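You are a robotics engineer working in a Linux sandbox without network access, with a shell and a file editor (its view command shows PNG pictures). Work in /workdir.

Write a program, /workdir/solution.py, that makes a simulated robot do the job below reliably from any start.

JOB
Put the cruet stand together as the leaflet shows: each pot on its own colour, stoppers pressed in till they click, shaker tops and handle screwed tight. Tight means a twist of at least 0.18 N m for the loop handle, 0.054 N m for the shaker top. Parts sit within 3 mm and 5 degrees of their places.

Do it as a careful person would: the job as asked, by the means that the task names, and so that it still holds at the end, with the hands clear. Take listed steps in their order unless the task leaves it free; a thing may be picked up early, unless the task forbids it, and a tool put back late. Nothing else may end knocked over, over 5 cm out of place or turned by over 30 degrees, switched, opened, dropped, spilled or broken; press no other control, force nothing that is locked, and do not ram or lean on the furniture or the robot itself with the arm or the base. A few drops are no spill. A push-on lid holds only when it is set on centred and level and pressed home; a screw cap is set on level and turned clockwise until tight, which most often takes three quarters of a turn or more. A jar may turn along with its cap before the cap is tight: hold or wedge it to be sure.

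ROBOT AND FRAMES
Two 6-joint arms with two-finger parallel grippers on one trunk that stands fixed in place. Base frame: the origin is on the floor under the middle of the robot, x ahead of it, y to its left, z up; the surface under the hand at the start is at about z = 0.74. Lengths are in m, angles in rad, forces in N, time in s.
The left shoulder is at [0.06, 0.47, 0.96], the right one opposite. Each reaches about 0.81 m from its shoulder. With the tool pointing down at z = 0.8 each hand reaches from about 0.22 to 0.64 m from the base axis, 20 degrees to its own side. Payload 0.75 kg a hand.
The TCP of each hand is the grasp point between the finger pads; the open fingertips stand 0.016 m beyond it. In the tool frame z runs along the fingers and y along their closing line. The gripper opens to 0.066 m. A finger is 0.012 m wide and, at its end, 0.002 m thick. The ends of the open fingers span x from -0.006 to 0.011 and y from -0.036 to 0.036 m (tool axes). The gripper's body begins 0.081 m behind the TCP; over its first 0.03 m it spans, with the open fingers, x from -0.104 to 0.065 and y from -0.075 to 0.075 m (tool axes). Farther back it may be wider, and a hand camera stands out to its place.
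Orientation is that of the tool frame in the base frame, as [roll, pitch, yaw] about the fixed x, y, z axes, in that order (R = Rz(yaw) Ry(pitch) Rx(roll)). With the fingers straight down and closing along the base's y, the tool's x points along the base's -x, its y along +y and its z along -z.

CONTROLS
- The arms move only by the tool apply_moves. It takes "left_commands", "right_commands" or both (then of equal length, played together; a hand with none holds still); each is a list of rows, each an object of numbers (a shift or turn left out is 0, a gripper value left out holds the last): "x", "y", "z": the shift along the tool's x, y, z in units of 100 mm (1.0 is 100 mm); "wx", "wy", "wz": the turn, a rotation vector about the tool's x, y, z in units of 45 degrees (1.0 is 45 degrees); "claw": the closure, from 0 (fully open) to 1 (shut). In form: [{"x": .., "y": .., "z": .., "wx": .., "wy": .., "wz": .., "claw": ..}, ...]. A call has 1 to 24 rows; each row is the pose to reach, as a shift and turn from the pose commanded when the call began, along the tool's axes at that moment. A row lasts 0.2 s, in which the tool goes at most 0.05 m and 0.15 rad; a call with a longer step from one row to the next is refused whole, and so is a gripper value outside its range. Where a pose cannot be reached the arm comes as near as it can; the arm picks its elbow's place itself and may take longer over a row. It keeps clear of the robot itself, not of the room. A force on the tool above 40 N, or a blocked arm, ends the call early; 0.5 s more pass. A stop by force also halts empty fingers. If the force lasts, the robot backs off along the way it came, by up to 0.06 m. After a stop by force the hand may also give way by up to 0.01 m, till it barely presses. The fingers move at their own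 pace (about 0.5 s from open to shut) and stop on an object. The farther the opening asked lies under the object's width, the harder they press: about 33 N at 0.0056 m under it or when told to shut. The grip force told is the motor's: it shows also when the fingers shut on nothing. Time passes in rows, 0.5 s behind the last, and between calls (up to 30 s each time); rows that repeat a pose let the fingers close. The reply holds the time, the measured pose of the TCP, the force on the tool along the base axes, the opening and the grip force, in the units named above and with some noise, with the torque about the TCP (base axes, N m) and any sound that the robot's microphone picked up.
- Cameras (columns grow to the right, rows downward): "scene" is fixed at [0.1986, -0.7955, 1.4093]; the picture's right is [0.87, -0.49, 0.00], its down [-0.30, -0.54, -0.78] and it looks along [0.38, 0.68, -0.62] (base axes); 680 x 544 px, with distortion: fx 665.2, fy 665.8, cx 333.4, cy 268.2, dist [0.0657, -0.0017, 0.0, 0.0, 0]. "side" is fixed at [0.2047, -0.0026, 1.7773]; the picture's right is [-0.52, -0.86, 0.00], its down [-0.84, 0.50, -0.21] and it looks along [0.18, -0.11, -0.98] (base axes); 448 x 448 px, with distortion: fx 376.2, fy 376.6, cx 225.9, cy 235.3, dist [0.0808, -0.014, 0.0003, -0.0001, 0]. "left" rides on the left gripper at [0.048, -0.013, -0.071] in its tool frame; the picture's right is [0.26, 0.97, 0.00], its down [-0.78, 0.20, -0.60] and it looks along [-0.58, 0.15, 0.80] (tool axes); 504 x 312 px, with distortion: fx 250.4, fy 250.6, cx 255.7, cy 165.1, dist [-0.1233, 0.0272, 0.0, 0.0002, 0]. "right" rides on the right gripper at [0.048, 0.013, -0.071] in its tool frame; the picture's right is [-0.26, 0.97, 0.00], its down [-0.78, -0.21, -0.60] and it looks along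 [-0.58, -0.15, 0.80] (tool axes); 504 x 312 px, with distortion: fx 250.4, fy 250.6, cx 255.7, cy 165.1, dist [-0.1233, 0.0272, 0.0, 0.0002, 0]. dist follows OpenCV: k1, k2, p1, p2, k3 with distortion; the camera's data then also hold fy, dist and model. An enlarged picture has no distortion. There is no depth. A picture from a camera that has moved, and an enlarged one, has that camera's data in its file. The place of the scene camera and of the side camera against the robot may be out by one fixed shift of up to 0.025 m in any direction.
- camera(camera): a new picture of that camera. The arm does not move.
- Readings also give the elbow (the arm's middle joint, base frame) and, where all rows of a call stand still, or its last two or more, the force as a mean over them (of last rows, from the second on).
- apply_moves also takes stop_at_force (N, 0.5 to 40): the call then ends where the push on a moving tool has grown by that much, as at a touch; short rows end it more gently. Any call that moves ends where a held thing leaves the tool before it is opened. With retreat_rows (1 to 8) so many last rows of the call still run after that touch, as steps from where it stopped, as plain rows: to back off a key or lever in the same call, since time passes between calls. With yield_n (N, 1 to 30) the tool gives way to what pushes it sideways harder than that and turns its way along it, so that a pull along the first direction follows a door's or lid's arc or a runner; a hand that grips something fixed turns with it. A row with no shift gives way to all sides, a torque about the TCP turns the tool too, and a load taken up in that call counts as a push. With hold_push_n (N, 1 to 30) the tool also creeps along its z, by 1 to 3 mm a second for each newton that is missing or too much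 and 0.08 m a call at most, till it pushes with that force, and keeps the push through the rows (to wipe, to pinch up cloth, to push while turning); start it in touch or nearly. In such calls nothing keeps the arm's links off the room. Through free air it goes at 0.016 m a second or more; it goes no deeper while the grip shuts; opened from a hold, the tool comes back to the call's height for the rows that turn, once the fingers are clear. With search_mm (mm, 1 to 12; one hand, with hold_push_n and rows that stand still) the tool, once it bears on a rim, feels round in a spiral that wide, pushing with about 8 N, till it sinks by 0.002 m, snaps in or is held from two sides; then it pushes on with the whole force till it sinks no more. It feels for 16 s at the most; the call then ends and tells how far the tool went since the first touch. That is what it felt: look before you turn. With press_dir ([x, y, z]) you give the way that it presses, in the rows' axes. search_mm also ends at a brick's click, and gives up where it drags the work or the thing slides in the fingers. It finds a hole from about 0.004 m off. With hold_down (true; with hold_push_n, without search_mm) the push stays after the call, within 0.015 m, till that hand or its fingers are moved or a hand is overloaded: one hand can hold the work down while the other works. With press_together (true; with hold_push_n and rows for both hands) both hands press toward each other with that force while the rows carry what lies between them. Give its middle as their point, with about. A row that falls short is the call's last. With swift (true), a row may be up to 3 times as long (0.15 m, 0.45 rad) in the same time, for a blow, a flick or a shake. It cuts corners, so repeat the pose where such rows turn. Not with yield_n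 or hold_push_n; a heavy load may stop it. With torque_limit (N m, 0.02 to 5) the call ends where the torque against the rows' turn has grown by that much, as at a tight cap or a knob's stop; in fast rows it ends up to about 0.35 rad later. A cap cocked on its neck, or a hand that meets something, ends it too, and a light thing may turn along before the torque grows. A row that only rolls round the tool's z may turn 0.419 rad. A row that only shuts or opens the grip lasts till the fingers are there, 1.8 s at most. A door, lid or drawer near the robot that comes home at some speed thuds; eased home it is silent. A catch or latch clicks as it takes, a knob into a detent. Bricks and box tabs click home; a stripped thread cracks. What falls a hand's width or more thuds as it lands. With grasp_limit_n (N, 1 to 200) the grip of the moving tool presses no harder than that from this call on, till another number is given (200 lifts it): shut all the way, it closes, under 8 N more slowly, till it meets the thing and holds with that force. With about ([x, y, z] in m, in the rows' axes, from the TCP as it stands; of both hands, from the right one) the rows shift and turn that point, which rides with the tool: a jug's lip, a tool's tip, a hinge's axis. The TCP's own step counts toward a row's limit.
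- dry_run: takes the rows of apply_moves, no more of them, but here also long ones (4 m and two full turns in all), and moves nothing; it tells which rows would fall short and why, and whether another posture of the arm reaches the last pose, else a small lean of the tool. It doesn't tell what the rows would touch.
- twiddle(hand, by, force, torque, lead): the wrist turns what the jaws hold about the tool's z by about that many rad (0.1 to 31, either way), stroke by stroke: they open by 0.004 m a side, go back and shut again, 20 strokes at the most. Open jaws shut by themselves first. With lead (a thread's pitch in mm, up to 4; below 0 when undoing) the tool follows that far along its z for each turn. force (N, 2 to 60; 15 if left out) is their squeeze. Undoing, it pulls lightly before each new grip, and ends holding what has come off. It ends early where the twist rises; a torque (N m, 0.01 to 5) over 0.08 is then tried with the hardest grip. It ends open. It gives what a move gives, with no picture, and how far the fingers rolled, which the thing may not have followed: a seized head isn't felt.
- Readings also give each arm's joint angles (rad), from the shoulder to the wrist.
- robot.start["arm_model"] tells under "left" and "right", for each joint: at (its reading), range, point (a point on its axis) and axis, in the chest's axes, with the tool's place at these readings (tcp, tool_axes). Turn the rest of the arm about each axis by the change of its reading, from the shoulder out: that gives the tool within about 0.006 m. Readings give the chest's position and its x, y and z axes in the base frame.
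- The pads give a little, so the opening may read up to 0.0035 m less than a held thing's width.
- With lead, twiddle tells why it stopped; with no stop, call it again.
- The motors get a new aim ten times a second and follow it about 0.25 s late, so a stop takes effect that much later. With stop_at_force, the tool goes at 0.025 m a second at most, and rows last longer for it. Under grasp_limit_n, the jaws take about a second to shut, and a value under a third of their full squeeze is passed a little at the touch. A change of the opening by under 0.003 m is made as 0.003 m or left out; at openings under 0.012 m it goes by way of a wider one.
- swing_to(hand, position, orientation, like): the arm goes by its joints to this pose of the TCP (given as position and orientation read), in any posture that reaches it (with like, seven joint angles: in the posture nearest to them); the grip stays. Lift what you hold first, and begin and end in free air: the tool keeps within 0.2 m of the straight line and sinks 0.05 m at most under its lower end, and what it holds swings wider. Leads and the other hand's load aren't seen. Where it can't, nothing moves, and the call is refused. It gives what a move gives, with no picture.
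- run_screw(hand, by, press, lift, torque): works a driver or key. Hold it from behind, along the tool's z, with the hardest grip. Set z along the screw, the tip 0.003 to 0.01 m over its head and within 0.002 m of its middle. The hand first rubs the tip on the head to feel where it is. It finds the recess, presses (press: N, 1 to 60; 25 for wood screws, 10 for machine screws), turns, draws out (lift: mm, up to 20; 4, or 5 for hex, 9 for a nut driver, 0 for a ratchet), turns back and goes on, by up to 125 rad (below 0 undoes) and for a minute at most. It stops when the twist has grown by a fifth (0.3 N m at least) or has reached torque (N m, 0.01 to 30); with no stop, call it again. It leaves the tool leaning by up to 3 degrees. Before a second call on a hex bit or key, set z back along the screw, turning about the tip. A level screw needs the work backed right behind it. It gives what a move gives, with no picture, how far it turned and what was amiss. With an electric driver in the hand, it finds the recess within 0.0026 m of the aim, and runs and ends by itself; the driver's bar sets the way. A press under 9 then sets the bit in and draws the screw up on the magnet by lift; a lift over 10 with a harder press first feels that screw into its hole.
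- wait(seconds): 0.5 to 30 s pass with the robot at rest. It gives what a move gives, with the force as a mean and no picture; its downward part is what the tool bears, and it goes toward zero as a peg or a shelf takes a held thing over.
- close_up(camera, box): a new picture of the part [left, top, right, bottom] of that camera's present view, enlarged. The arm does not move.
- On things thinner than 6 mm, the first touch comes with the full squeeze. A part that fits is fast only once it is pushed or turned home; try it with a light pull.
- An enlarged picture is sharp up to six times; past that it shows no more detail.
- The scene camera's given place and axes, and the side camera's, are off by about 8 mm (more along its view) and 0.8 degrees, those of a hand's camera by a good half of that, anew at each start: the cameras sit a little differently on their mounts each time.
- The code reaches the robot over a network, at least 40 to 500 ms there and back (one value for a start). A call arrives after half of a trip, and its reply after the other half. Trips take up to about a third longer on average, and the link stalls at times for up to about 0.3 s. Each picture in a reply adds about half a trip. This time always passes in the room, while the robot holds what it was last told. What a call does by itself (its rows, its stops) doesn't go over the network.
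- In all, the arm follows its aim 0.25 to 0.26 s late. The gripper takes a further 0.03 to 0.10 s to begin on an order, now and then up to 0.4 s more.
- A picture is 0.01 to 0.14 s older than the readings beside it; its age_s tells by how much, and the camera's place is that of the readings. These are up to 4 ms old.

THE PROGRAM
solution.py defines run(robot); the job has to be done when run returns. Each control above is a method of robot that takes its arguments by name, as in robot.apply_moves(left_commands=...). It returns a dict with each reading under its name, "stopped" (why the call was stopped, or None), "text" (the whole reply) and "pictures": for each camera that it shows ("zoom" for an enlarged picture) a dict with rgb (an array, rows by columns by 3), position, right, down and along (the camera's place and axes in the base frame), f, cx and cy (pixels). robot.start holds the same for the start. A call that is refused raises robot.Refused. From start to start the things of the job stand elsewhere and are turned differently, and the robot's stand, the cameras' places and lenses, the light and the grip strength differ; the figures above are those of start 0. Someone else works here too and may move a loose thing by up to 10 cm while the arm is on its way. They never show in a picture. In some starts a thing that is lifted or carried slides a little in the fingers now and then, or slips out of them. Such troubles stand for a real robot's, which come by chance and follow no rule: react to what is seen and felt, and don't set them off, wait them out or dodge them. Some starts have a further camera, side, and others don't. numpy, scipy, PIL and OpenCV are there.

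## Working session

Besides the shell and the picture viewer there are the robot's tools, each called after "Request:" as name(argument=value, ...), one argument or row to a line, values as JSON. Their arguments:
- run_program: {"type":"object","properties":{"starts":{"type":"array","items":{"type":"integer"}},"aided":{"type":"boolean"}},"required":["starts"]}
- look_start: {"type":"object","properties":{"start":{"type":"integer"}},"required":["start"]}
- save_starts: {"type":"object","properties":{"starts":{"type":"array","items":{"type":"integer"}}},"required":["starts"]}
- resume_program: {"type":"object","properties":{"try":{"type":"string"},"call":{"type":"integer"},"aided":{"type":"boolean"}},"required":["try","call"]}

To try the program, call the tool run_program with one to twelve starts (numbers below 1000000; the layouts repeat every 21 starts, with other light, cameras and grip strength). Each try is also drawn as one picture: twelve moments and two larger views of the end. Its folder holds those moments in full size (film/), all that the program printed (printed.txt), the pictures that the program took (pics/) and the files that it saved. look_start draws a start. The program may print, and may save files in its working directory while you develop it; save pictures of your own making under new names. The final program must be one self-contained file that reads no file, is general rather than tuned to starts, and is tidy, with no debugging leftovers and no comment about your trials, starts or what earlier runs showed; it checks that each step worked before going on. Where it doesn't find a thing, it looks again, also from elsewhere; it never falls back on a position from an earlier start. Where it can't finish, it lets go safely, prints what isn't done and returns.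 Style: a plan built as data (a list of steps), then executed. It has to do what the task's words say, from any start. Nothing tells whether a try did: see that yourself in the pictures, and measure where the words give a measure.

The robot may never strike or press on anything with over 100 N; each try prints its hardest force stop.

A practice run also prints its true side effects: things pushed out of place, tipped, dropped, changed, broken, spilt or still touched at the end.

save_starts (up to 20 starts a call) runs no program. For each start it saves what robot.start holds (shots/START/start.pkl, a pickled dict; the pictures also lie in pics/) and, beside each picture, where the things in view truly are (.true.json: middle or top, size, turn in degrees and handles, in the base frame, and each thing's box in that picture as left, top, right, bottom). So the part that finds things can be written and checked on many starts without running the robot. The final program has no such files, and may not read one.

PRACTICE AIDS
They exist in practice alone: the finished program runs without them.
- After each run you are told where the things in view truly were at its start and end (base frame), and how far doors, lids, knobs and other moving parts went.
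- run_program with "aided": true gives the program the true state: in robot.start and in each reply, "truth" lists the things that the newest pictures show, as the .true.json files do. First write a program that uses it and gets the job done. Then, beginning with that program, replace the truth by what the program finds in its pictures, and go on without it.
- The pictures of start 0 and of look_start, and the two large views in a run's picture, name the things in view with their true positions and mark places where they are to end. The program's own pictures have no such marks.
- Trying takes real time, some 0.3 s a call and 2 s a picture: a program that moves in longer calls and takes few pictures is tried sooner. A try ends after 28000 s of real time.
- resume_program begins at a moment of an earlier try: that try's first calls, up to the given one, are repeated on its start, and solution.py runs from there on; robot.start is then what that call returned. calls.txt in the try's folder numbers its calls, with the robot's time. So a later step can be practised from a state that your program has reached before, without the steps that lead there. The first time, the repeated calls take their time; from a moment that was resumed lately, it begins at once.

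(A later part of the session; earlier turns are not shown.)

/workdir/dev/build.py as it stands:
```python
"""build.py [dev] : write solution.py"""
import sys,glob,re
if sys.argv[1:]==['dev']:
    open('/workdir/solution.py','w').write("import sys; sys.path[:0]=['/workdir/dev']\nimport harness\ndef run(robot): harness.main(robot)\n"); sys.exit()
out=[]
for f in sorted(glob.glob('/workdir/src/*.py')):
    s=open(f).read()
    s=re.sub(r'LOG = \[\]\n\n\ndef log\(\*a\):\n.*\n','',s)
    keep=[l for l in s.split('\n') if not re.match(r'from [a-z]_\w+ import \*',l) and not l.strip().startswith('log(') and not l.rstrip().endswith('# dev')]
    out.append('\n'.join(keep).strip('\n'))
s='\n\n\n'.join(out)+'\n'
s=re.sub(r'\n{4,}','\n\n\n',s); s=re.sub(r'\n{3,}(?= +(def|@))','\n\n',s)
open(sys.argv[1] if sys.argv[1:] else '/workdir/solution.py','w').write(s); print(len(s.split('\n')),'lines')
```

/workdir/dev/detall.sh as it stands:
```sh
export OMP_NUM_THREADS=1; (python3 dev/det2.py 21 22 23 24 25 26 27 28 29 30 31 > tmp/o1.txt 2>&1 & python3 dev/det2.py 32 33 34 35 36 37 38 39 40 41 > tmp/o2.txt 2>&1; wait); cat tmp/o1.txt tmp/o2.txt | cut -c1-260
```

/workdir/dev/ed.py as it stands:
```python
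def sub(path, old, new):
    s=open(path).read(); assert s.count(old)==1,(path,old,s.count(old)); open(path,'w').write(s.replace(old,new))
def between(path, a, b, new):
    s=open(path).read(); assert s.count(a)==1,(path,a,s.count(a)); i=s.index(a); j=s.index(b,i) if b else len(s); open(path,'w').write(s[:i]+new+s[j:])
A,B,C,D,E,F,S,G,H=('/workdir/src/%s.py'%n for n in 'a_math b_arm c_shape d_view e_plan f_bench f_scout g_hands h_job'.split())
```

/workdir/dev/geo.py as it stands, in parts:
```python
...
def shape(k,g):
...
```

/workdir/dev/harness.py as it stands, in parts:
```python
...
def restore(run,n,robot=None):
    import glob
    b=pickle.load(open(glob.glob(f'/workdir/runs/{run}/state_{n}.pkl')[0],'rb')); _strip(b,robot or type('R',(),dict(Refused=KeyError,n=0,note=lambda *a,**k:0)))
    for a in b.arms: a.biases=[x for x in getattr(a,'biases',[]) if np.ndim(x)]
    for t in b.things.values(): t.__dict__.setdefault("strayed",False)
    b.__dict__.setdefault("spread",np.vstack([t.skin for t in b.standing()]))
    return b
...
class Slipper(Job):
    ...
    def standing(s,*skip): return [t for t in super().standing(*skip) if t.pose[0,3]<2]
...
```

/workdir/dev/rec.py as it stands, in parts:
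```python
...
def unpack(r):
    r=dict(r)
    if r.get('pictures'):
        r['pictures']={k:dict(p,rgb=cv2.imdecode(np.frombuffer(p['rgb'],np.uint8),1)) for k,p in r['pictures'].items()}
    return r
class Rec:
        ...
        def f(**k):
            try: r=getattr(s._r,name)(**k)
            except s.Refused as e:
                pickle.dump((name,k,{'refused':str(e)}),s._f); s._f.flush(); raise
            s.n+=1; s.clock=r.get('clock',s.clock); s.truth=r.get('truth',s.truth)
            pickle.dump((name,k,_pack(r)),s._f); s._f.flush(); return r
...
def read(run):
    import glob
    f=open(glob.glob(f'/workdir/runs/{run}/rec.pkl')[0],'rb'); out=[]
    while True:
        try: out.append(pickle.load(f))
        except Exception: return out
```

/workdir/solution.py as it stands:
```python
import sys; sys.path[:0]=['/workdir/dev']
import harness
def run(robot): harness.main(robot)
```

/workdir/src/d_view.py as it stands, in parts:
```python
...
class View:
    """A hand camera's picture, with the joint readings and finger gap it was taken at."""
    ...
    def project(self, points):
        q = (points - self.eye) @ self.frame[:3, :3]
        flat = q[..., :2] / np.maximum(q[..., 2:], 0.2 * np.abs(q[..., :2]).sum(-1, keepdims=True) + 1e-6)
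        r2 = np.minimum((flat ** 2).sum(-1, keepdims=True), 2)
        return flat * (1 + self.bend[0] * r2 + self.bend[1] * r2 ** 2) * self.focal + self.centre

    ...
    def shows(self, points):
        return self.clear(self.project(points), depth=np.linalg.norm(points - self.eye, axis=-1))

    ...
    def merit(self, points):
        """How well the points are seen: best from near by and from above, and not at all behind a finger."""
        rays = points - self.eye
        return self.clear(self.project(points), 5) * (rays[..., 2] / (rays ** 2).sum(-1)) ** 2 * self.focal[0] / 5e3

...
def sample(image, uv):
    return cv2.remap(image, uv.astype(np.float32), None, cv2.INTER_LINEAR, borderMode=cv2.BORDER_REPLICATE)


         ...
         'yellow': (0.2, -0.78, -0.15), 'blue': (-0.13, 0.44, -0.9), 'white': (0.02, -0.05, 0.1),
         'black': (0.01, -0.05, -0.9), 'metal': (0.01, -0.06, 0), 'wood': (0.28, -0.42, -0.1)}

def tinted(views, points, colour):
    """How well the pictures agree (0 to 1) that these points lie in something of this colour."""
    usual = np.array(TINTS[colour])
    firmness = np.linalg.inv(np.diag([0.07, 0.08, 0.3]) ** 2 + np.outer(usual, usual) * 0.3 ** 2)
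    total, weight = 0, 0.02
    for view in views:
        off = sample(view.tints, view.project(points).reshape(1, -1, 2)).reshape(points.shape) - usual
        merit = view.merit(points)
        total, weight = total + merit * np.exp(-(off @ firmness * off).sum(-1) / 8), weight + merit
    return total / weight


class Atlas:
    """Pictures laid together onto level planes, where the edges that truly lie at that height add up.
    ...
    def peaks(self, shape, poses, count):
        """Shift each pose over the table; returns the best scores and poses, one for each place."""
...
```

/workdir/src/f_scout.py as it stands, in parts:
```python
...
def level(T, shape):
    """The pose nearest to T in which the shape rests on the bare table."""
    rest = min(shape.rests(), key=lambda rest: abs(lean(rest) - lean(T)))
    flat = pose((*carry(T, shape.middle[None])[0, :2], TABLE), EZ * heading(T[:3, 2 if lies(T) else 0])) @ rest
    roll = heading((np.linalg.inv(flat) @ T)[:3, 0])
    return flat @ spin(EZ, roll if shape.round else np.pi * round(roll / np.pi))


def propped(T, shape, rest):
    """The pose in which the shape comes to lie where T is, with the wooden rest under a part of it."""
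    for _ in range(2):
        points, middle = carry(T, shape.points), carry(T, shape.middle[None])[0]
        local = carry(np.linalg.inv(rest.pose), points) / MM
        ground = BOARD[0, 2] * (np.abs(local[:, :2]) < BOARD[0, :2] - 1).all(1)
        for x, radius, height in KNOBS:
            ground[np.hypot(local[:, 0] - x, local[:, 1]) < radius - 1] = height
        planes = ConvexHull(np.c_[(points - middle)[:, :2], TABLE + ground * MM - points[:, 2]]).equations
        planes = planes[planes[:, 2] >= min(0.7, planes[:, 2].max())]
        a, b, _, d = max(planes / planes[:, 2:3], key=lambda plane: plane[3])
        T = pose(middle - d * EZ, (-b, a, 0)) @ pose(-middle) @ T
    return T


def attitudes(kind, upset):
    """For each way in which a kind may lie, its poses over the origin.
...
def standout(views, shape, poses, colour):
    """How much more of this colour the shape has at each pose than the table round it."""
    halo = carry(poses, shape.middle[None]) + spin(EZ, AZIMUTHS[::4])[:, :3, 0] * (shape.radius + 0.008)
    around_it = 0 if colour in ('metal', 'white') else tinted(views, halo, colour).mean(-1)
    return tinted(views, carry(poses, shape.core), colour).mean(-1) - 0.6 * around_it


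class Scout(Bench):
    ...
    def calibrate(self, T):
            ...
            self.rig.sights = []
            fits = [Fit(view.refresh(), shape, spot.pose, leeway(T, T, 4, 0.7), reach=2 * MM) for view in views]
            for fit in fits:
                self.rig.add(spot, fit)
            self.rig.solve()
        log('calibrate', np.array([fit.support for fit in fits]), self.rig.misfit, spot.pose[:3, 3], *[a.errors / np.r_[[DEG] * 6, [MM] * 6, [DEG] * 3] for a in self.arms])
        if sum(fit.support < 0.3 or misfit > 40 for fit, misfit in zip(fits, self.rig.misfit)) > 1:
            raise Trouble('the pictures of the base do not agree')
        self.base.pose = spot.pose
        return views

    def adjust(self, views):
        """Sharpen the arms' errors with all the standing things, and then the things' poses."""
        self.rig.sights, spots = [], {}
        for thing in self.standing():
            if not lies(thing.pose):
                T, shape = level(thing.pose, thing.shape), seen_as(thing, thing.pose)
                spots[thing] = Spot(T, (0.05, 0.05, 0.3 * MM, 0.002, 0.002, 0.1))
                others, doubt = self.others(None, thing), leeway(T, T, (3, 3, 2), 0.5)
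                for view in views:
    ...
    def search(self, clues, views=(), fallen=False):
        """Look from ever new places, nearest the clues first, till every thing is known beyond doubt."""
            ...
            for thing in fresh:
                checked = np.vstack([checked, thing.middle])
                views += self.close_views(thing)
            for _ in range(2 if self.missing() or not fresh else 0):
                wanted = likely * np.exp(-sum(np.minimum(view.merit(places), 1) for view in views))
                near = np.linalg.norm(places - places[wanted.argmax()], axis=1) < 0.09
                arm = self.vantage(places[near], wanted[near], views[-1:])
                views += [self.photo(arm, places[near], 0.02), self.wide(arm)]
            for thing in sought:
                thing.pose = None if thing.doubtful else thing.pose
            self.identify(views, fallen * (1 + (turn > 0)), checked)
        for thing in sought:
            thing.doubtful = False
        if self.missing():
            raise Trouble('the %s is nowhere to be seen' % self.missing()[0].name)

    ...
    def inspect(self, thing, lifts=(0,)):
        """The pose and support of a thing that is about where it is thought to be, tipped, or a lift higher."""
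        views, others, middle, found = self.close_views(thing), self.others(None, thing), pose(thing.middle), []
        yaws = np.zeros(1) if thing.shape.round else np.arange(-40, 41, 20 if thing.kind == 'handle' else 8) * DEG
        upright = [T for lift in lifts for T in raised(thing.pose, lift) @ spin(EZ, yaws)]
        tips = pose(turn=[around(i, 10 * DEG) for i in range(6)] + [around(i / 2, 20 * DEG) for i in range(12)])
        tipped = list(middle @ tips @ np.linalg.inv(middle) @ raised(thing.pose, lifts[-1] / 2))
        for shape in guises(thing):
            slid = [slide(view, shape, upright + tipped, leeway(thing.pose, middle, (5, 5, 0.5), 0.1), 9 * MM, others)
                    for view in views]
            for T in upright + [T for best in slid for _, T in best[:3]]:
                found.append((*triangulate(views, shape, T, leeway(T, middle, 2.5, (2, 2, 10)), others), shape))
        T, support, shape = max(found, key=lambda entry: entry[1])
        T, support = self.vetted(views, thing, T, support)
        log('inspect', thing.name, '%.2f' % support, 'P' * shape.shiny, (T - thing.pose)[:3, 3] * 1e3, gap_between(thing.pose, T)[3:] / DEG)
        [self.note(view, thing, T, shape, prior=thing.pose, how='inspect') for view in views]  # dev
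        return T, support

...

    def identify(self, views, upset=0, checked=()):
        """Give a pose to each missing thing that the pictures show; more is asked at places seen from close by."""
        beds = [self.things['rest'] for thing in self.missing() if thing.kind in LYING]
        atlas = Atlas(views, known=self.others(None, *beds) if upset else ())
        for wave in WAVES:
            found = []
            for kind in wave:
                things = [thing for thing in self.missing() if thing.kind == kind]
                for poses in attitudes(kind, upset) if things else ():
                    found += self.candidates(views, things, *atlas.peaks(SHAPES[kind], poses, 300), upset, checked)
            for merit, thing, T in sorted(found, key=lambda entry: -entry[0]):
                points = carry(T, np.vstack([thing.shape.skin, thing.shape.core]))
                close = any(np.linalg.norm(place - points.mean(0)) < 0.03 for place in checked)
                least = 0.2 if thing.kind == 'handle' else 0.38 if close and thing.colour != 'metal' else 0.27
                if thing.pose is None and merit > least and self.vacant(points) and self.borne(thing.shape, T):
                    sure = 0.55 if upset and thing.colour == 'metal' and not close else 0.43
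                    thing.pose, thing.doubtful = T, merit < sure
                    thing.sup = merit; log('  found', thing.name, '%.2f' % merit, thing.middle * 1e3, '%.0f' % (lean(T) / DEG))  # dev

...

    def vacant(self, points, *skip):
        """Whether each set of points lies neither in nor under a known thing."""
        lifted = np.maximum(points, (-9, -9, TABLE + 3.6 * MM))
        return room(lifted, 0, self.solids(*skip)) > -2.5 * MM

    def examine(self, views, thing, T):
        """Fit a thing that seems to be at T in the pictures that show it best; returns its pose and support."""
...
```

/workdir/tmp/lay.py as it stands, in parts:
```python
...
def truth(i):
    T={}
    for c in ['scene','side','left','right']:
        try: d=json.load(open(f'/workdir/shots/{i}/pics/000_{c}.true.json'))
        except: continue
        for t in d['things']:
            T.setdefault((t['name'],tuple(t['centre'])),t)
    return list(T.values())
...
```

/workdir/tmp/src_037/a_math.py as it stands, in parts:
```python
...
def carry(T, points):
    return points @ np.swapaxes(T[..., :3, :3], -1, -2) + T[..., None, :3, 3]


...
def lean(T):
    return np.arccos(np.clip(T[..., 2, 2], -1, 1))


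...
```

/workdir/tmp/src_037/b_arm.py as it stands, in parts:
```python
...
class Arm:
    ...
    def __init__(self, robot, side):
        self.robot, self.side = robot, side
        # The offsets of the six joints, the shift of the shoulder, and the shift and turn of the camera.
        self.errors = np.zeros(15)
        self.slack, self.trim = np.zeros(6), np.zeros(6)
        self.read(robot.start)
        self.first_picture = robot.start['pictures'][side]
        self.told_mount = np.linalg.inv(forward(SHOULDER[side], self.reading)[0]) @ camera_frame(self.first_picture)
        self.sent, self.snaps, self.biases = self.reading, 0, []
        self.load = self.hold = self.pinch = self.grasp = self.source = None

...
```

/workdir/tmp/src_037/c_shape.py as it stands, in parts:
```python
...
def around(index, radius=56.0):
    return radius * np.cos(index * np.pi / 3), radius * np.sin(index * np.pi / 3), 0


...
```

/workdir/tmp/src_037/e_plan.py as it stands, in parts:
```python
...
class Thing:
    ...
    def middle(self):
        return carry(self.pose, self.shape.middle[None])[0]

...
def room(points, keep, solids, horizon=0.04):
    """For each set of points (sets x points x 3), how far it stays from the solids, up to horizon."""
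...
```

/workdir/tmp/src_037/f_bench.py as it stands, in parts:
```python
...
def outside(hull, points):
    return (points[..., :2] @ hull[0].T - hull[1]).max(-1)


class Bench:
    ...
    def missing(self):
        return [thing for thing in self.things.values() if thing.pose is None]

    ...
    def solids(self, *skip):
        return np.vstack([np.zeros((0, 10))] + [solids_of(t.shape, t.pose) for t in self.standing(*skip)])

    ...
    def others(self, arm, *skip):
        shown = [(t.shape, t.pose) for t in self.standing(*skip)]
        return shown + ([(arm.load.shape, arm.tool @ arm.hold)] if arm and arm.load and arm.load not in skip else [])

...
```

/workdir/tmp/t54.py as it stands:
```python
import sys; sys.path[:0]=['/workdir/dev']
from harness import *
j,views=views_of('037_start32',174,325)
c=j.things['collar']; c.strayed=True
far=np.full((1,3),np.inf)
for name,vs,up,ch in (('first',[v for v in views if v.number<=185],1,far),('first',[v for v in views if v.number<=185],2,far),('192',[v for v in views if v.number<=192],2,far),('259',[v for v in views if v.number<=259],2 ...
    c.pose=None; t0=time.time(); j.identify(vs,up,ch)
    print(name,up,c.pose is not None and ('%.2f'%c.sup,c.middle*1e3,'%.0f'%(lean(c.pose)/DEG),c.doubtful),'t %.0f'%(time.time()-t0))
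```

View /workdir/tmp/m.png

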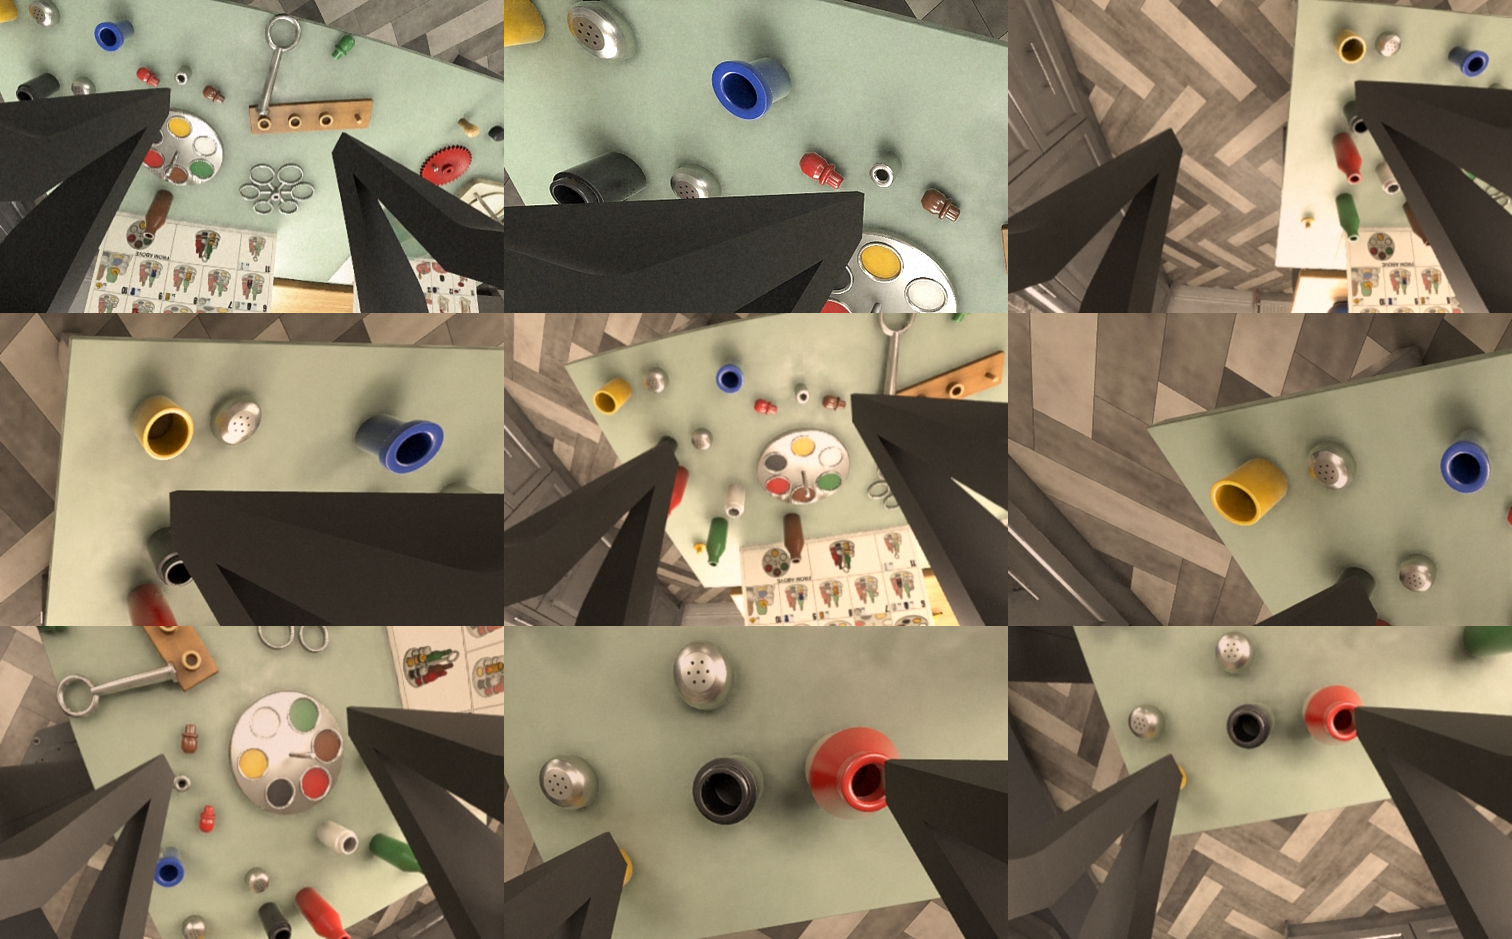

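```bash
cd /workdir; cat dev/det2.py dev/sv.py; cat > dev/surveys.py <<'EOF'
"""surveys of recorded whole runs: (job at first state, survey views, calibration views)"""
import sys; sys.path[:0]=['/workdir/dev']
from harness import *
import rec,glob,re
def runs(): return [d.split('/')[-1] for d in sorted(glob.glob('/workdir/runs/03[0-9]_start*')+glob.glob('/workdir/runs/04[0-9]_start*')) if os.path.exists(d+'/rec.pkl') and glob.glob(d+'/state_*.pkl')]
def load(run,upto=None):
    n=min(int(f.split('_')[-1][:-4]) for f in glob.glob(f'/workdir/runs/{run}/state_*.pkl')); j=restore(run,n); i=0; views=[]
    end=upto or int(re.search(r'\[(\d+) \d+\] calibrate',open(f'/workdir/runs/{run}/log.txt').read())[1])
    for name,k,r in rec.read(run):
        if name in('note','start') or 'refused' in r: continue
        i+=1
        if i>end: break
        if 'left_position' in r:
            for arm in j.arms: arm.read(r)
        if name in('camera','close_up'):
            j.robot.n=i; views.append(View(list(rec.unpack(r)['pictures'].values())[0],j.arms[k['camera']=='right']))
    return j,views[:30],[v for v in views[30:] if v.focal[0]>260 and v.number<=end]
EOF
cat > tmp/t57.py <<'EOF'
import sys; sys.path[:0]=['/workdir/dev']
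from surveys import *
rows=[]
for run in runs():
    j,sv,cv=load(run)
    plate=carry(j.base.pose,np.array([np.add(around(k+.5,r),(0,0,12)) for k in range(6) for r in (28,76)])*MM)
    line=run
    for arm in j.arms:
        cast=np.median(np.vstack([sample(v.tints,v.project(plate)[None])[0][v.shows(plate)] for v in cv if v.arm is arm]),0)[:2]
        offs={}
        for t in j.standing():
            pts=carry(t.pose,t.shape.core); o=[sample(v.tints,v.project(pts)[None])[0][v.merit(pts)>.15] for v in sv if v.arm is arm]
            o=np.vstack(o)
            if len(o)>20: offs.setdefault(t.colour if t.kind not in('top','gallery','handle') else t.kind,[]).append(np.median(o,0))
        for c,o in offs.items(): rows.append((c,*cast,*np.mean(o,0)))
        line+=' %s %s'%(arm.side,cast.round(2))
    print(line,flush=True)
pickle.dump(rows,open('tmp/casts.pkl','wb'))
for c in sorted({r[0] for r in rows}):
    a=np.array([r[1:] for r in rows if r[0]==c]); print(c,len(a),'mean',a[:,2:].mean(0),'sd raw',a[:,2:4].std(0),'sd corrected',(a[:,2:4]-a[:,:2]).std(0),'slope',[round(np.polyfit(a[:,i],a[:,2+i],1)[0],2) for i in (0,1)],'mean cast',a[:,:2].mean(0))
EOF
python3 tmp/t57.py
```

```text
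from sv import *; import xp,time; from f_scout import *
class Offline(Scout):
    """replays the dataset's calibration pictures"""
    def go(self,arm,q): self.now=self.cal[arm.side].pop(0); arm.reading=self.now[0].reading
    def park(self,arm): pass
    def wide(self,arm): return self.now[0].refresh()
    def photo(self,arm,*a): return self.now[1].refresh()
def detect(s,pick=(0,1,3)):
    rig,D,truth=survey(s,False); views=[vs[i] for vs in D['survey'] for i in pick]
    b=Offline(type('R',(),dict(start=rec.unpack(rec.read(RUNS[s])[0][2])))); b.arms=rig.arms; b.forget()
    b.cal={h:[vs for vs in D['cal'] if vs[0].arm.side==h] for h in SHOULDER}
    T=b.spot_base(views[::3]); log('spot',(T-xp.tpose(xp.layout_truth(s)['base']))[:3,3]*1e3)
    views+=b.calibrate(T); b.identify([v.refresh() for v in views]); b.adjust(views); log('missing',[t.name for t in b.missing()]); b.identify(views); return b,views,truth
def report(b,tr):
    out=[]; E=[]
    for n,t in b.things.items():
        x=tr.get(n.replace('second','first'))
        if t.pose is None: out.append(n+' NONE'); continue
        if not x: continue
        e=(t.middle-x['centre'])*1e3; a=abs(lean(t.pose)/DEG-x['tilt'])
        if t.kind=='handle': a=np.arccos(xp.lying(x,t.kind)[:3,2]@t.pose[:3,2])/DEG
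        if t.kind=='base': a=abs(gap_between(xp.tpose(x),t.pose)[5]/DEG)
        if t.kind=='top': e=min(((b.things[k].middle-x['centre'])*1e3 for k in ('first top','second top') if b.things[k].pose is not None),key=np.linalg.norm)
        E.append(e); e=np.linalg.norm(e)
        if e>4 or a>6 or getattr(t,'sup',1)<.43: out.append('%s %.0fmm %.0fd m%.2f'%(n,e,a,getattr(t,'sup',1)))
    return 'bias',np.median(E,0).round(1),'mad %.1f'%np.median(np.linalg.norm(E-np.median(E,0),axis=1)),out
if __name__=='__main__':
  for s in map(int,sys.argv[1:]):
    f=open(f'tmp/det_{s}.txt','w'); LOG[:]=[lambda *a:print(*a,file=f,flush=True)]
    t0=time.time()
    try: b,views,truth=detect(s)
    except Trouble as e: print(s,e); continue
    pickle.dump({n:(t.pose,None) for n,t in b.things.items()},open(f'tmp/det_{s}.pkl','wb'))
    print(s,'%.0fs'%(time.time()-t0),*report(b,xp.layout_truth(s)),flush=True)
from dv import *
import pickle
CAL={}
for f in 'ab': CAL.update(pickle.load(open(f'/workdir/tmp/C_{f}.pkl','rb')))
def survey(s,calibrated=True):
    rig,D,truth=dataset(s)
    if calibrated:
        for a in rig.arms: a.errors=CAL[s][0][a.side]
    for vs in D['survey']+D['cal']:
        for v in vs: v.refresh()
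    return rig,D,truth
if __name__=='__main__':
    rig,D,truth=survey(int(sys.argv[1]))
    mont([draw(vs[0],[]) for vs in D['survey']],4,'tmp/m.png',scale=.75)
030_start107 left [ 0.02 -0.07] right [ 0.02 -0.05]
030_start112 left [-0. -0.] right [ 0.03 -0.02]
030_start117 left [ 0.05 -0.08] right [ 0.04 -0.08]
030_start123 left [-0.01 -0.07] right [-0.01 -0.05]
031_start124 left [ 0.08 -0.13] right [ 0.06 -0.08]
031_start130 left [ 0.06 -0.08] right [ 0.07 -0.06]
031_start136 left [ 0.02 -0.08] right [-0.   -0.04]
031_start141 left [ 0.05 -0.07] right [ 0.06 -0.08]
031_start142 left [ 0.04 -0.05] right [ 0.05 -0.05]
031_start143 left [-0.   -0.02] right [-0.   -0.01]
035_start169 left [ 0.04 -0.13] right [ 0.03 -0.07]
036_start23 left [ 0.   -0.04] right [ 0.   -0.02]
036_start31 left [ 0.06 -0.14] right [ 0.05 -0.13]
037_start24 left [ 0.06 -0.06] right [ 0.05 -0.05]
037_start27 left [ 0.02 -0.03] right [ 0.02 -0.05]
037_start32 left [ 0.04 -0.1 ] right [-0.01 -0.07]
037_start35 left [ 0.03 -0.01] right [0.02 0.  ]
037_start38 left [ 0.02 -0.07] right [ 0.07 -0.08]
037_start41 left [ 0.05 -0.09] right [ 0.01 -0.04]
038_start214 left [ 0.   -0.03] right [ 0.02 -0.05]
038_start219 left [-0.01 -0.01] right [-0.  0.]
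038_start220 left [ 0.05 -0.1 ] right [ 0.04 -0.08]
038_start222 left [ 0.04 -0.06] right [ 0.1  -0.11]
038_start224 left [ 0.05 -0.11] right [ 0.13 -0.16]
038_start225 left [ 0.03 -0.05] right [ 0.06 -0.07]
black 31 mean [-0.   -0.06 -0.8 ] sd raw [0.04 0.04] sd corrected [0.02 0.03] slope [np.float64(0.99), np.float64(0.95)] mean cast [ 0.04 -0.07]
blue 39 mean [-0.13  0.4  -0.57] sd raw [0.04 0.08] sd corrected [0.03 0.08] slope [np.float64(0.91), np.float64(0.38)] mean cast [ 0.04 -0.07]
brown 48 mean [ 0.27 -0.21 -0.59] sd raw [0.04 0.04] sd corrected [0.02 0.02] slope [np.float64(1.03), np.float64(0.96)] mean cast [ 0.03 -0.06]
gallery 32 mean [-0.01 -0.08 -0.16] sd raw [0.02 0.03] sd corrected [0.01 0.01] slope [np.float64(0.85), np.float64(0.85)] mean cast [ 0.03 -0.07]
green 48 mean [-0.29 -0.34 -0.33] sd raw [0.04 0.05] sd corrected [0.03 0.03] slope [np.float64(0.98), np.float64(0.99)] mean cast [ 0.03 -0.06]
handle 40 mean [ 0.02 -0.06  0.02] sd raw [0.03 0.03] sd corrected [0.01 0.01] slope [np.float64(0.86), np.float64(0.85)] mean cast [ 0.04 -0.07]
metal 49 mean [ 0.02 -0.07 -0.06] sd raw [0.03 0.04] sd corrected [0.01 0.02] slope [np.float64(0.87), np.float64(0.85)] mean cast [ 0.03 -0.06]
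red 49 mean [ 0.71 -0.11 -0.75] sd raw [0.07 0.04] sd corrected [0.06 0.02] slope [np.float64(1.08), np.float64(0.94)] mean cast [ 0.03 -0.07]
top 45 mean [ 0.01 -0.07 -0.12] sd raw [0.03 0.04] sd corrected [0.01 0.01] slope [np.float64(0.9), np.float64(0.97)] mean cast [ 0.03 -0.06]
white 38 mean [ 0.02 -0.06  0.03] sd raw [0.03 0.03] sd corrected [0.01 0.02] slope [np.float64(0.91), np.float64(0.85)] mean cast [ 0.03 -0.06]
wood 45 mean [ 0.23 -0.35 -0.26] sd raw [0.03 0.04] sd corrected [0.01 0.02] slope [np.float64(1.06), np.float64(1.09)] mean cast [ 0.04 -0.07]
yellow 39 mean [ 0.19 -0.75 -0.08] sd raw [0.04 0.09] sd corrected [0.03 0.08] slope [np.float64(0.8), np.float64(1.25)] mean cast [ 0.03 -0.06]
```

```bash
cd /workdir; cat > tmp/e45.py <<'EOF'
import sys; sys.path[:0]=['/workdir/dev']
from ed import *
between(S,"    def identify(self","    def vacant(",'''    def identify(self, views, upset=0, checked=(), depth=7):
        """Give a pose to each missing or doubtful thing; more is asked at places that were seen from close by."""
        guesses = {thing: thing.pose for thing in self.standing() if thing.doubtful}
        for thing in guesses:
            thing.pose = None
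        beds = [self.things['rest'] for thing in self.missing() if thing.kind in LYING]
        atlas = Atlas(views, known=self.others(None, *beds))
        for wave in WAVES:
            found = []
            for kind in wave:
                things = [thing for thing in self.missing() if thing.kind == kind]
                starts = [guesses[thing] for thing in things if thing in guesses]
                for poses in attitudes(kind, upset) if things else ():
                    count = len(things) + (3 if tipped(poses[0], SHAPES[kind]) else depth)
                    starts += self.candidates(views, things, *atlas.peaks(SHAPES[kind], poses, 300), count)
                for T, support in (self.examine(views, things[0], start) for start in starts):
                    tints = [tinted(views, carry(T, thing.shape.core), thing.colour).mean() for thing in things]
                    found += [(support * tint ** 0.5, thing, T) for thing, tint in zip(things, tints)]
            for merit, thing, T in sorted(found, key=lambda entry: -entry[0]):
                points = carry(T, np.vstack([thing.shape.skin, thing.shape.core]))
                close = any(np.linalg.norm(place - points.mean(0)) < 0.03 for place in checked)
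                least = 0.2 if thing.kind == 'handle' else 0.38 if close and thing.colour != 'metal' else 0.27
                if thing.pose is None and merit > least and self.vacant(points) and self.borne(T, thing.shape):
                    sure = 0.55 if upset and thing.colour == 'metal' and not close else 0.43
                    thing.pose, thing.doubtful = T, merit < sure
                    thing.sup = merit; log('  found', thing.name, '%.2f' % merit, thing.middle * 1e3, '%.0f' % (lean(T) / DEG))  # dev

    def candidates(self, views, things, scores, poses, count):
        """The likeliest of these poses for things that are all of one kind."""
        shape, picks = things[0].shape, set()
        footprints = carry(poses, shape.core)[:, :, None] * (1, 1, 0)
        scores = scores * (self.vacant(footprints, *[self.things['rest']] * (things[0].kind in LYING)).mean(1) > 0.7)
        if self.field is not None:
            scores = scores * np.exp(-outside(self.field, carry(poses, shape.middle[None])[:, 0]).clip(0.02, 0.1) / 0.08)
        for thing in things:
            ranks = scores * standout(views, shape, poses, thing.colour)
            picks |= {k for k in np.argsort(-ranks)[:count] if ranks[k] > 0.3 * ranks.max()}
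        return [poses[k] for k in picks]

    def borne(self, T, shape):
        """Whether the shape can stay at T, resting on the table alone or leaning on a known thing."""
        return not tipped(T, shape) or room(carry(T, shape.skin), 0, self.solids()) < 8 * MM

''')
sub(S,'''            for thing in sought:
                thing.pose = None if thing.doubtful else thing.pose
            self.identify(views, fallen * (1 + (turn > 0)), checked)
''','''            self.identify(views, fallen * (1 + (turn > 0)), checked, 7 + turn)
''')
sub(S,'''def propped(T''','''def tipped(T, shape):
    """Whether the shape leans in a way in which it does not rest by itself."""
    return abs(lean(T) - lean(level(T, shape))) > 14 * DEG


def propped(T''')
sub(S,'''        tipped = list(middle @ tips''','''        askew = list(middle @ tips''')
sub(S,"upright + tipped, leeway","upright + askew, leeway")
sub(S,'''        self.base.pose = spot.pose
        return views
''','''        self.base.pose = spot.pose
        self.balance(views)
        return views

    def balance(self, views):
        """Take each camera's colour cast from the bare metal between the wells."""
        plate = carry(self.base.pose, np.array([(*around(k + 0.5, r)[:2], 12) for k in range(6) for r in (28, 76)]) * MM)
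        for arm in self.arms:
            tints = [sample(view.tints, view.project(plate)[None])[0] for view in views if view.arm is arm]
            arm.cast = (np.median(tints, (0, 1)) - TINTS['metal']) * (1, 1, 0)
''')
sub(D,"'metal': (0.01, -0.06, 0)","'metal': (0.025, -0.06, 0)")
sub(D,".reshape(points.shape) - usual\n",".reshape(points.shape) - usual - view.arm.cast\n")
sub(B,"self.slack, self.trim = np.zeros(6), np.zeros(6)\n        self.read","self.slack, self.trim, self.cast = np.zeros(6), np.zeros(6), np.zeros(3)\n        self.read")
sub('/workdir/dev/harness.py',"    for t in b.things.values(): t.__dict__.setdefault(\"strayed\",False)","    for a in b.arms: a.__dict__.setdefault('cast',np.zeros(3))\n    for t in b.things.values(): t.__dict__.setdefault(\"strayed\",False)")
EOF
python3 tmp/e45.py; awk 'length>120 && !/# dev$/ && !/^ *log\(/ {print FILENAME": "FNR": "length}' src/*.py
cat > dev/resurvey.py <<'EOF'
"""first identify on the recorded surveys of whole runs, against where the run finally had the things"""
import sys; sys.path[:0]=['/workdir/dev']
from surveys import *
for run in runs()[int(sys.argv[1])::2]:
    j,sv,cv=load(run); truth={t:t.middle for t in j.standing()}; t0=time.time()
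    for t in j.things.values():
        t.doubtful=False
        if t is not j.base: t.pose=None
    j.field=None; j.balance(cv); j.identify(sv+cv); out=[]; sups=[]
    for t in j.things.values():
        if t.pose is None: out.append(t.name+' NONE'); continue
        if t is j.base: continue
        d=min(np.linalg.norm(t.middle-m) for o,m in truth.items() if (o.kind,o.colour)==(t.kind,t.colour))*1e3; sups.append(t.sup)
        if d>5 or t.sup<.43: out.append('%s %.0fmm %.2f'%(t.name,d,t.sup))
    print(run,'%.0fs'%(time.time()-t0),'mean %.3f'%np.mean(sups),out,flush=True)
EOF
export OMP_NUM_THREADS=1; (timeout 570 python3 dev/resurvey.py 0 > tmp/a.txt 2>&1 & timeout 570 python3 dev/resurvey.py 1 > tmp/b.txt 2>&1; wait); cat tmp/a.txt tmp/b.txt | sort
```

```text
src/f_scout.py: 157: 121
src/f_scout.py: 346: 121
030_start107 42s mean 0.581 []
030_start112 42s mean 0.587 []
030_start117 44s mean 0.567 ['second top 1mm 0.35']
030_start123 46s mean 0.584 []
031_start124 42s mean 0.583 []
031_start130 37s mean 0.576 ['handle 0mm 0.41']
031_start136 40s mean 0.598 []
031_start141 33s mean 0.549 []
031_start142 38s mean 0.585 ['handle 0mm 0.40']
031_start143 42s mean 0.571 ['handle 1mm 0.35']
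035_start169 42s mean 0.543 ['handle 0mm 0.36']
036_start23 37s mean 0.580 []
036_start31 41s mean 0.575 []
037_start24 44s mean 0.586 []
037_start27 42s mean 0.572 ['second top 0mm 0.41', 'handle 1mm 0.37']
037_start32 38s mean 0.507 ['vinegar stopper 1mm 0.42', 'handle 2mm 0.30']
037_start35 36s mean 0.597 ['handle 1mm 0.42']
037_start38 45s mean 0.606 []
037_start41 36s mean 0.594 ['collar 1mm 0.42']
038_start214 36s mean 0.571 []
038_start219 36s mean 0.605 []
038_start220 38s mean 0.557 ['handle 1mm 0.42']
038_start222 39s mean 0.566 ['second top 1mm 0.32', 'handle 1mm 0.43']
038_start224 36s mean 0.576 ['handle 0mm 0.42']
038_start225 33s mean 0.541 []
```

```bash
cd /workdir; cat > tmp/e46.py <<'EOF'
import sys; sys.path[:0]=['/workdir/dev']
from ed import *
sub(S,'''        plate = carry(self.base.pose, np.array([(*around(k + 0.5, r)[:2], 12) for k in range(6) for r in (28, 76)]) * MM)
''','''        plate = np.array([around(k + 0.5, radius) + 12 * EZ for k in range(6) for radius in (28, 76)]) * MM
        points = carry(self.base.pose, plate)[None]
''')
sub(S,"sample(view.tints, view.project(plate)[None])[0] for view","sample(view.tints, view.project(points))[0] for view")
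sub(S,'''            scores = scores * np.exp(-outside(self.field, carry(poses, shape.middle[None])[:, 0]).clip(0.02, 0.1) / 0.08)
''','''            scores = scores * np.exp(-outside(self.field, footprints.mean((1, 2))).clip(0.02, 0.1) / 0.08)
''')
EOF
python3 tmp/e46.py; awk 'length>120 && !/# dev$/ && !/^ *log\(/ {print FILENAME": "FNR": "length}' src/*.py; timeout 578 bash dev/detall.sh
```

```text
(no output)
```

```bash
cd /workdir; pgrep -af det2 | head; cat tmp/o1.txt tmp/o2.txt | cut -c1-260; grep -n "def balance" -A8 src/f_scout.py; grep -n "self.field is not None" -A1 src/f_scout.py
```

```text
21 62s bias [ 0.7 -0.1  0. ] mad 1.2 ['sauce cruet 2mm 2d m0.41']
22 65s bias [0.7 1.5 0.2] mad 1.0 []
23 47s bias [ 0.8 -0.4  0. ] mad 1.3 []
24 42s bias [0.5 0.6 0.1] mad 1.2 []
25 56s bias [ 0.8  0.1 -0.1] mad 1.1 []
26 51s bias [1.  0.9 0.1] mad 1.1 ['vinegar cruet 2mm 1d m0.39', 'handle 2mm 0d m0.43']
27 62s bias [-0.   0.5  0. ] mad 0.9 ['second top 1mm 0d m0.41', 'handle 3mm 2d m0.36']
28 58s bias [-0.5  0.   0. ] mad 1.3 ['collar 4mm 0d m0.55', 'lid 1mm 0d m0.39', 'handle 1mm 1d m0.41']
29 52s bias [-0.3  0.2  0.1] mad 0.9 ['second top 1mm 0d m0.42', 'handle 1mm 1d m0.36']
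30 58s bias [ 1.5 -0.3 -0. ] mad 1.0 []
32 69s bias [ 0.2 -0.3  0.1] mad 0.9 ['vinegar stopper 2mm 1d m0.42', 'handle 1mm 1d m0.32']
33 48s bias [1.  0.5 0. ] mad 1.2 ['second top 2mm 1d m0.42']
34 42s bias [0.4 1.2 0.1] mad 1.0 []
35 54s bias [ 0.4  0.  -0. ] mad 1.2 []
36 53s bias [ 0.2 -0.5  0.1] mad 1.2 ['crock 5mm 0d m0.73']
37 44s bias [ 0.7 -0.4 -0. ] mad 0.9 []
38 70s bias [ 0.3 -0.2  0. ] mad 1.1 ['handle 1mm 0d m0.42']
39 62s bias [-0.6 -1.1  0.3] mad 1.4 []
40 53s bias [0.  0.1 0. ] mad 0.8 ['collar 0mm 0d m0.41', 'handle 0mm 0d m0.43']
41 53s bias [-0.5 -0.4  0. ] mad 1.1 ['collar 1mm 1d m0.42', 'second top 2mm 1d m0.42']
155:    def balance(self, views):
156-        """Take each camera's colour cast from the bare metal between the wells."""
157-        plate = np.array([around(k + 0.5, radius) + 12 * EZ for k in range(6) for radius in (28, 76)]) * MM
158-        points = carry(self.base.pose, plate)[None]
159-        for arm in self.arms:
160-            tints = [sample(view.tints, view.project(points))[0] for view in views if view.arm is arm]
161-            arm.cast = (np.median(tints, (0, 1)) - TINTS['metal']) * (1, 1, 0)
162-
163-    def adjust(self, views):
346:        if self.field is not None:
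347-            scores = scores * np.exp(-outside(self.field, footprints.mean((1, 2))).clip(0.02, 0.1) / 0.08)
```

```bash
cd /workdir; export OMP_NUM_THREADS=1; (python3 dev/det2.py 31; python3 dev/falls.py 0 1 > tmp/a.txt 2>&1) & (python3 tmp/t54.py | head -2; python3 dev/falls.py 1 1 > tmp/b.txt 2>&1); wait; cat tmp/a.txt tmp/b.txt | sort > tmp/falls_1.txt; grep -c OK tmp/falls_1.txt; grep -v " OK" tmp/falls_1.txt
```

```text
31 46s bias [-0.5  0.1  0. ] mad 0.8 []
first 1 ('0.39', array([482.56, 436.3 , 749.81]), '91', np.True_) t 4
first 2 ('0.39', array([482.56, 436.3 , 749.81]), '91', np.True_) t 20
40
037_start35 759 first top lean 179 seen 0.00 none  t 1
037_start41 555 oil stopper lean 152 seen 0.00 none  t 4
```

```bash
cd /workdir; python3 dev/build.py dev; python3 dev/build.py tmp/check_039.py; python3 -c "import ast;ast.parse(open('tmp/check_039.py').read())"
```

```text
2407 lines
```

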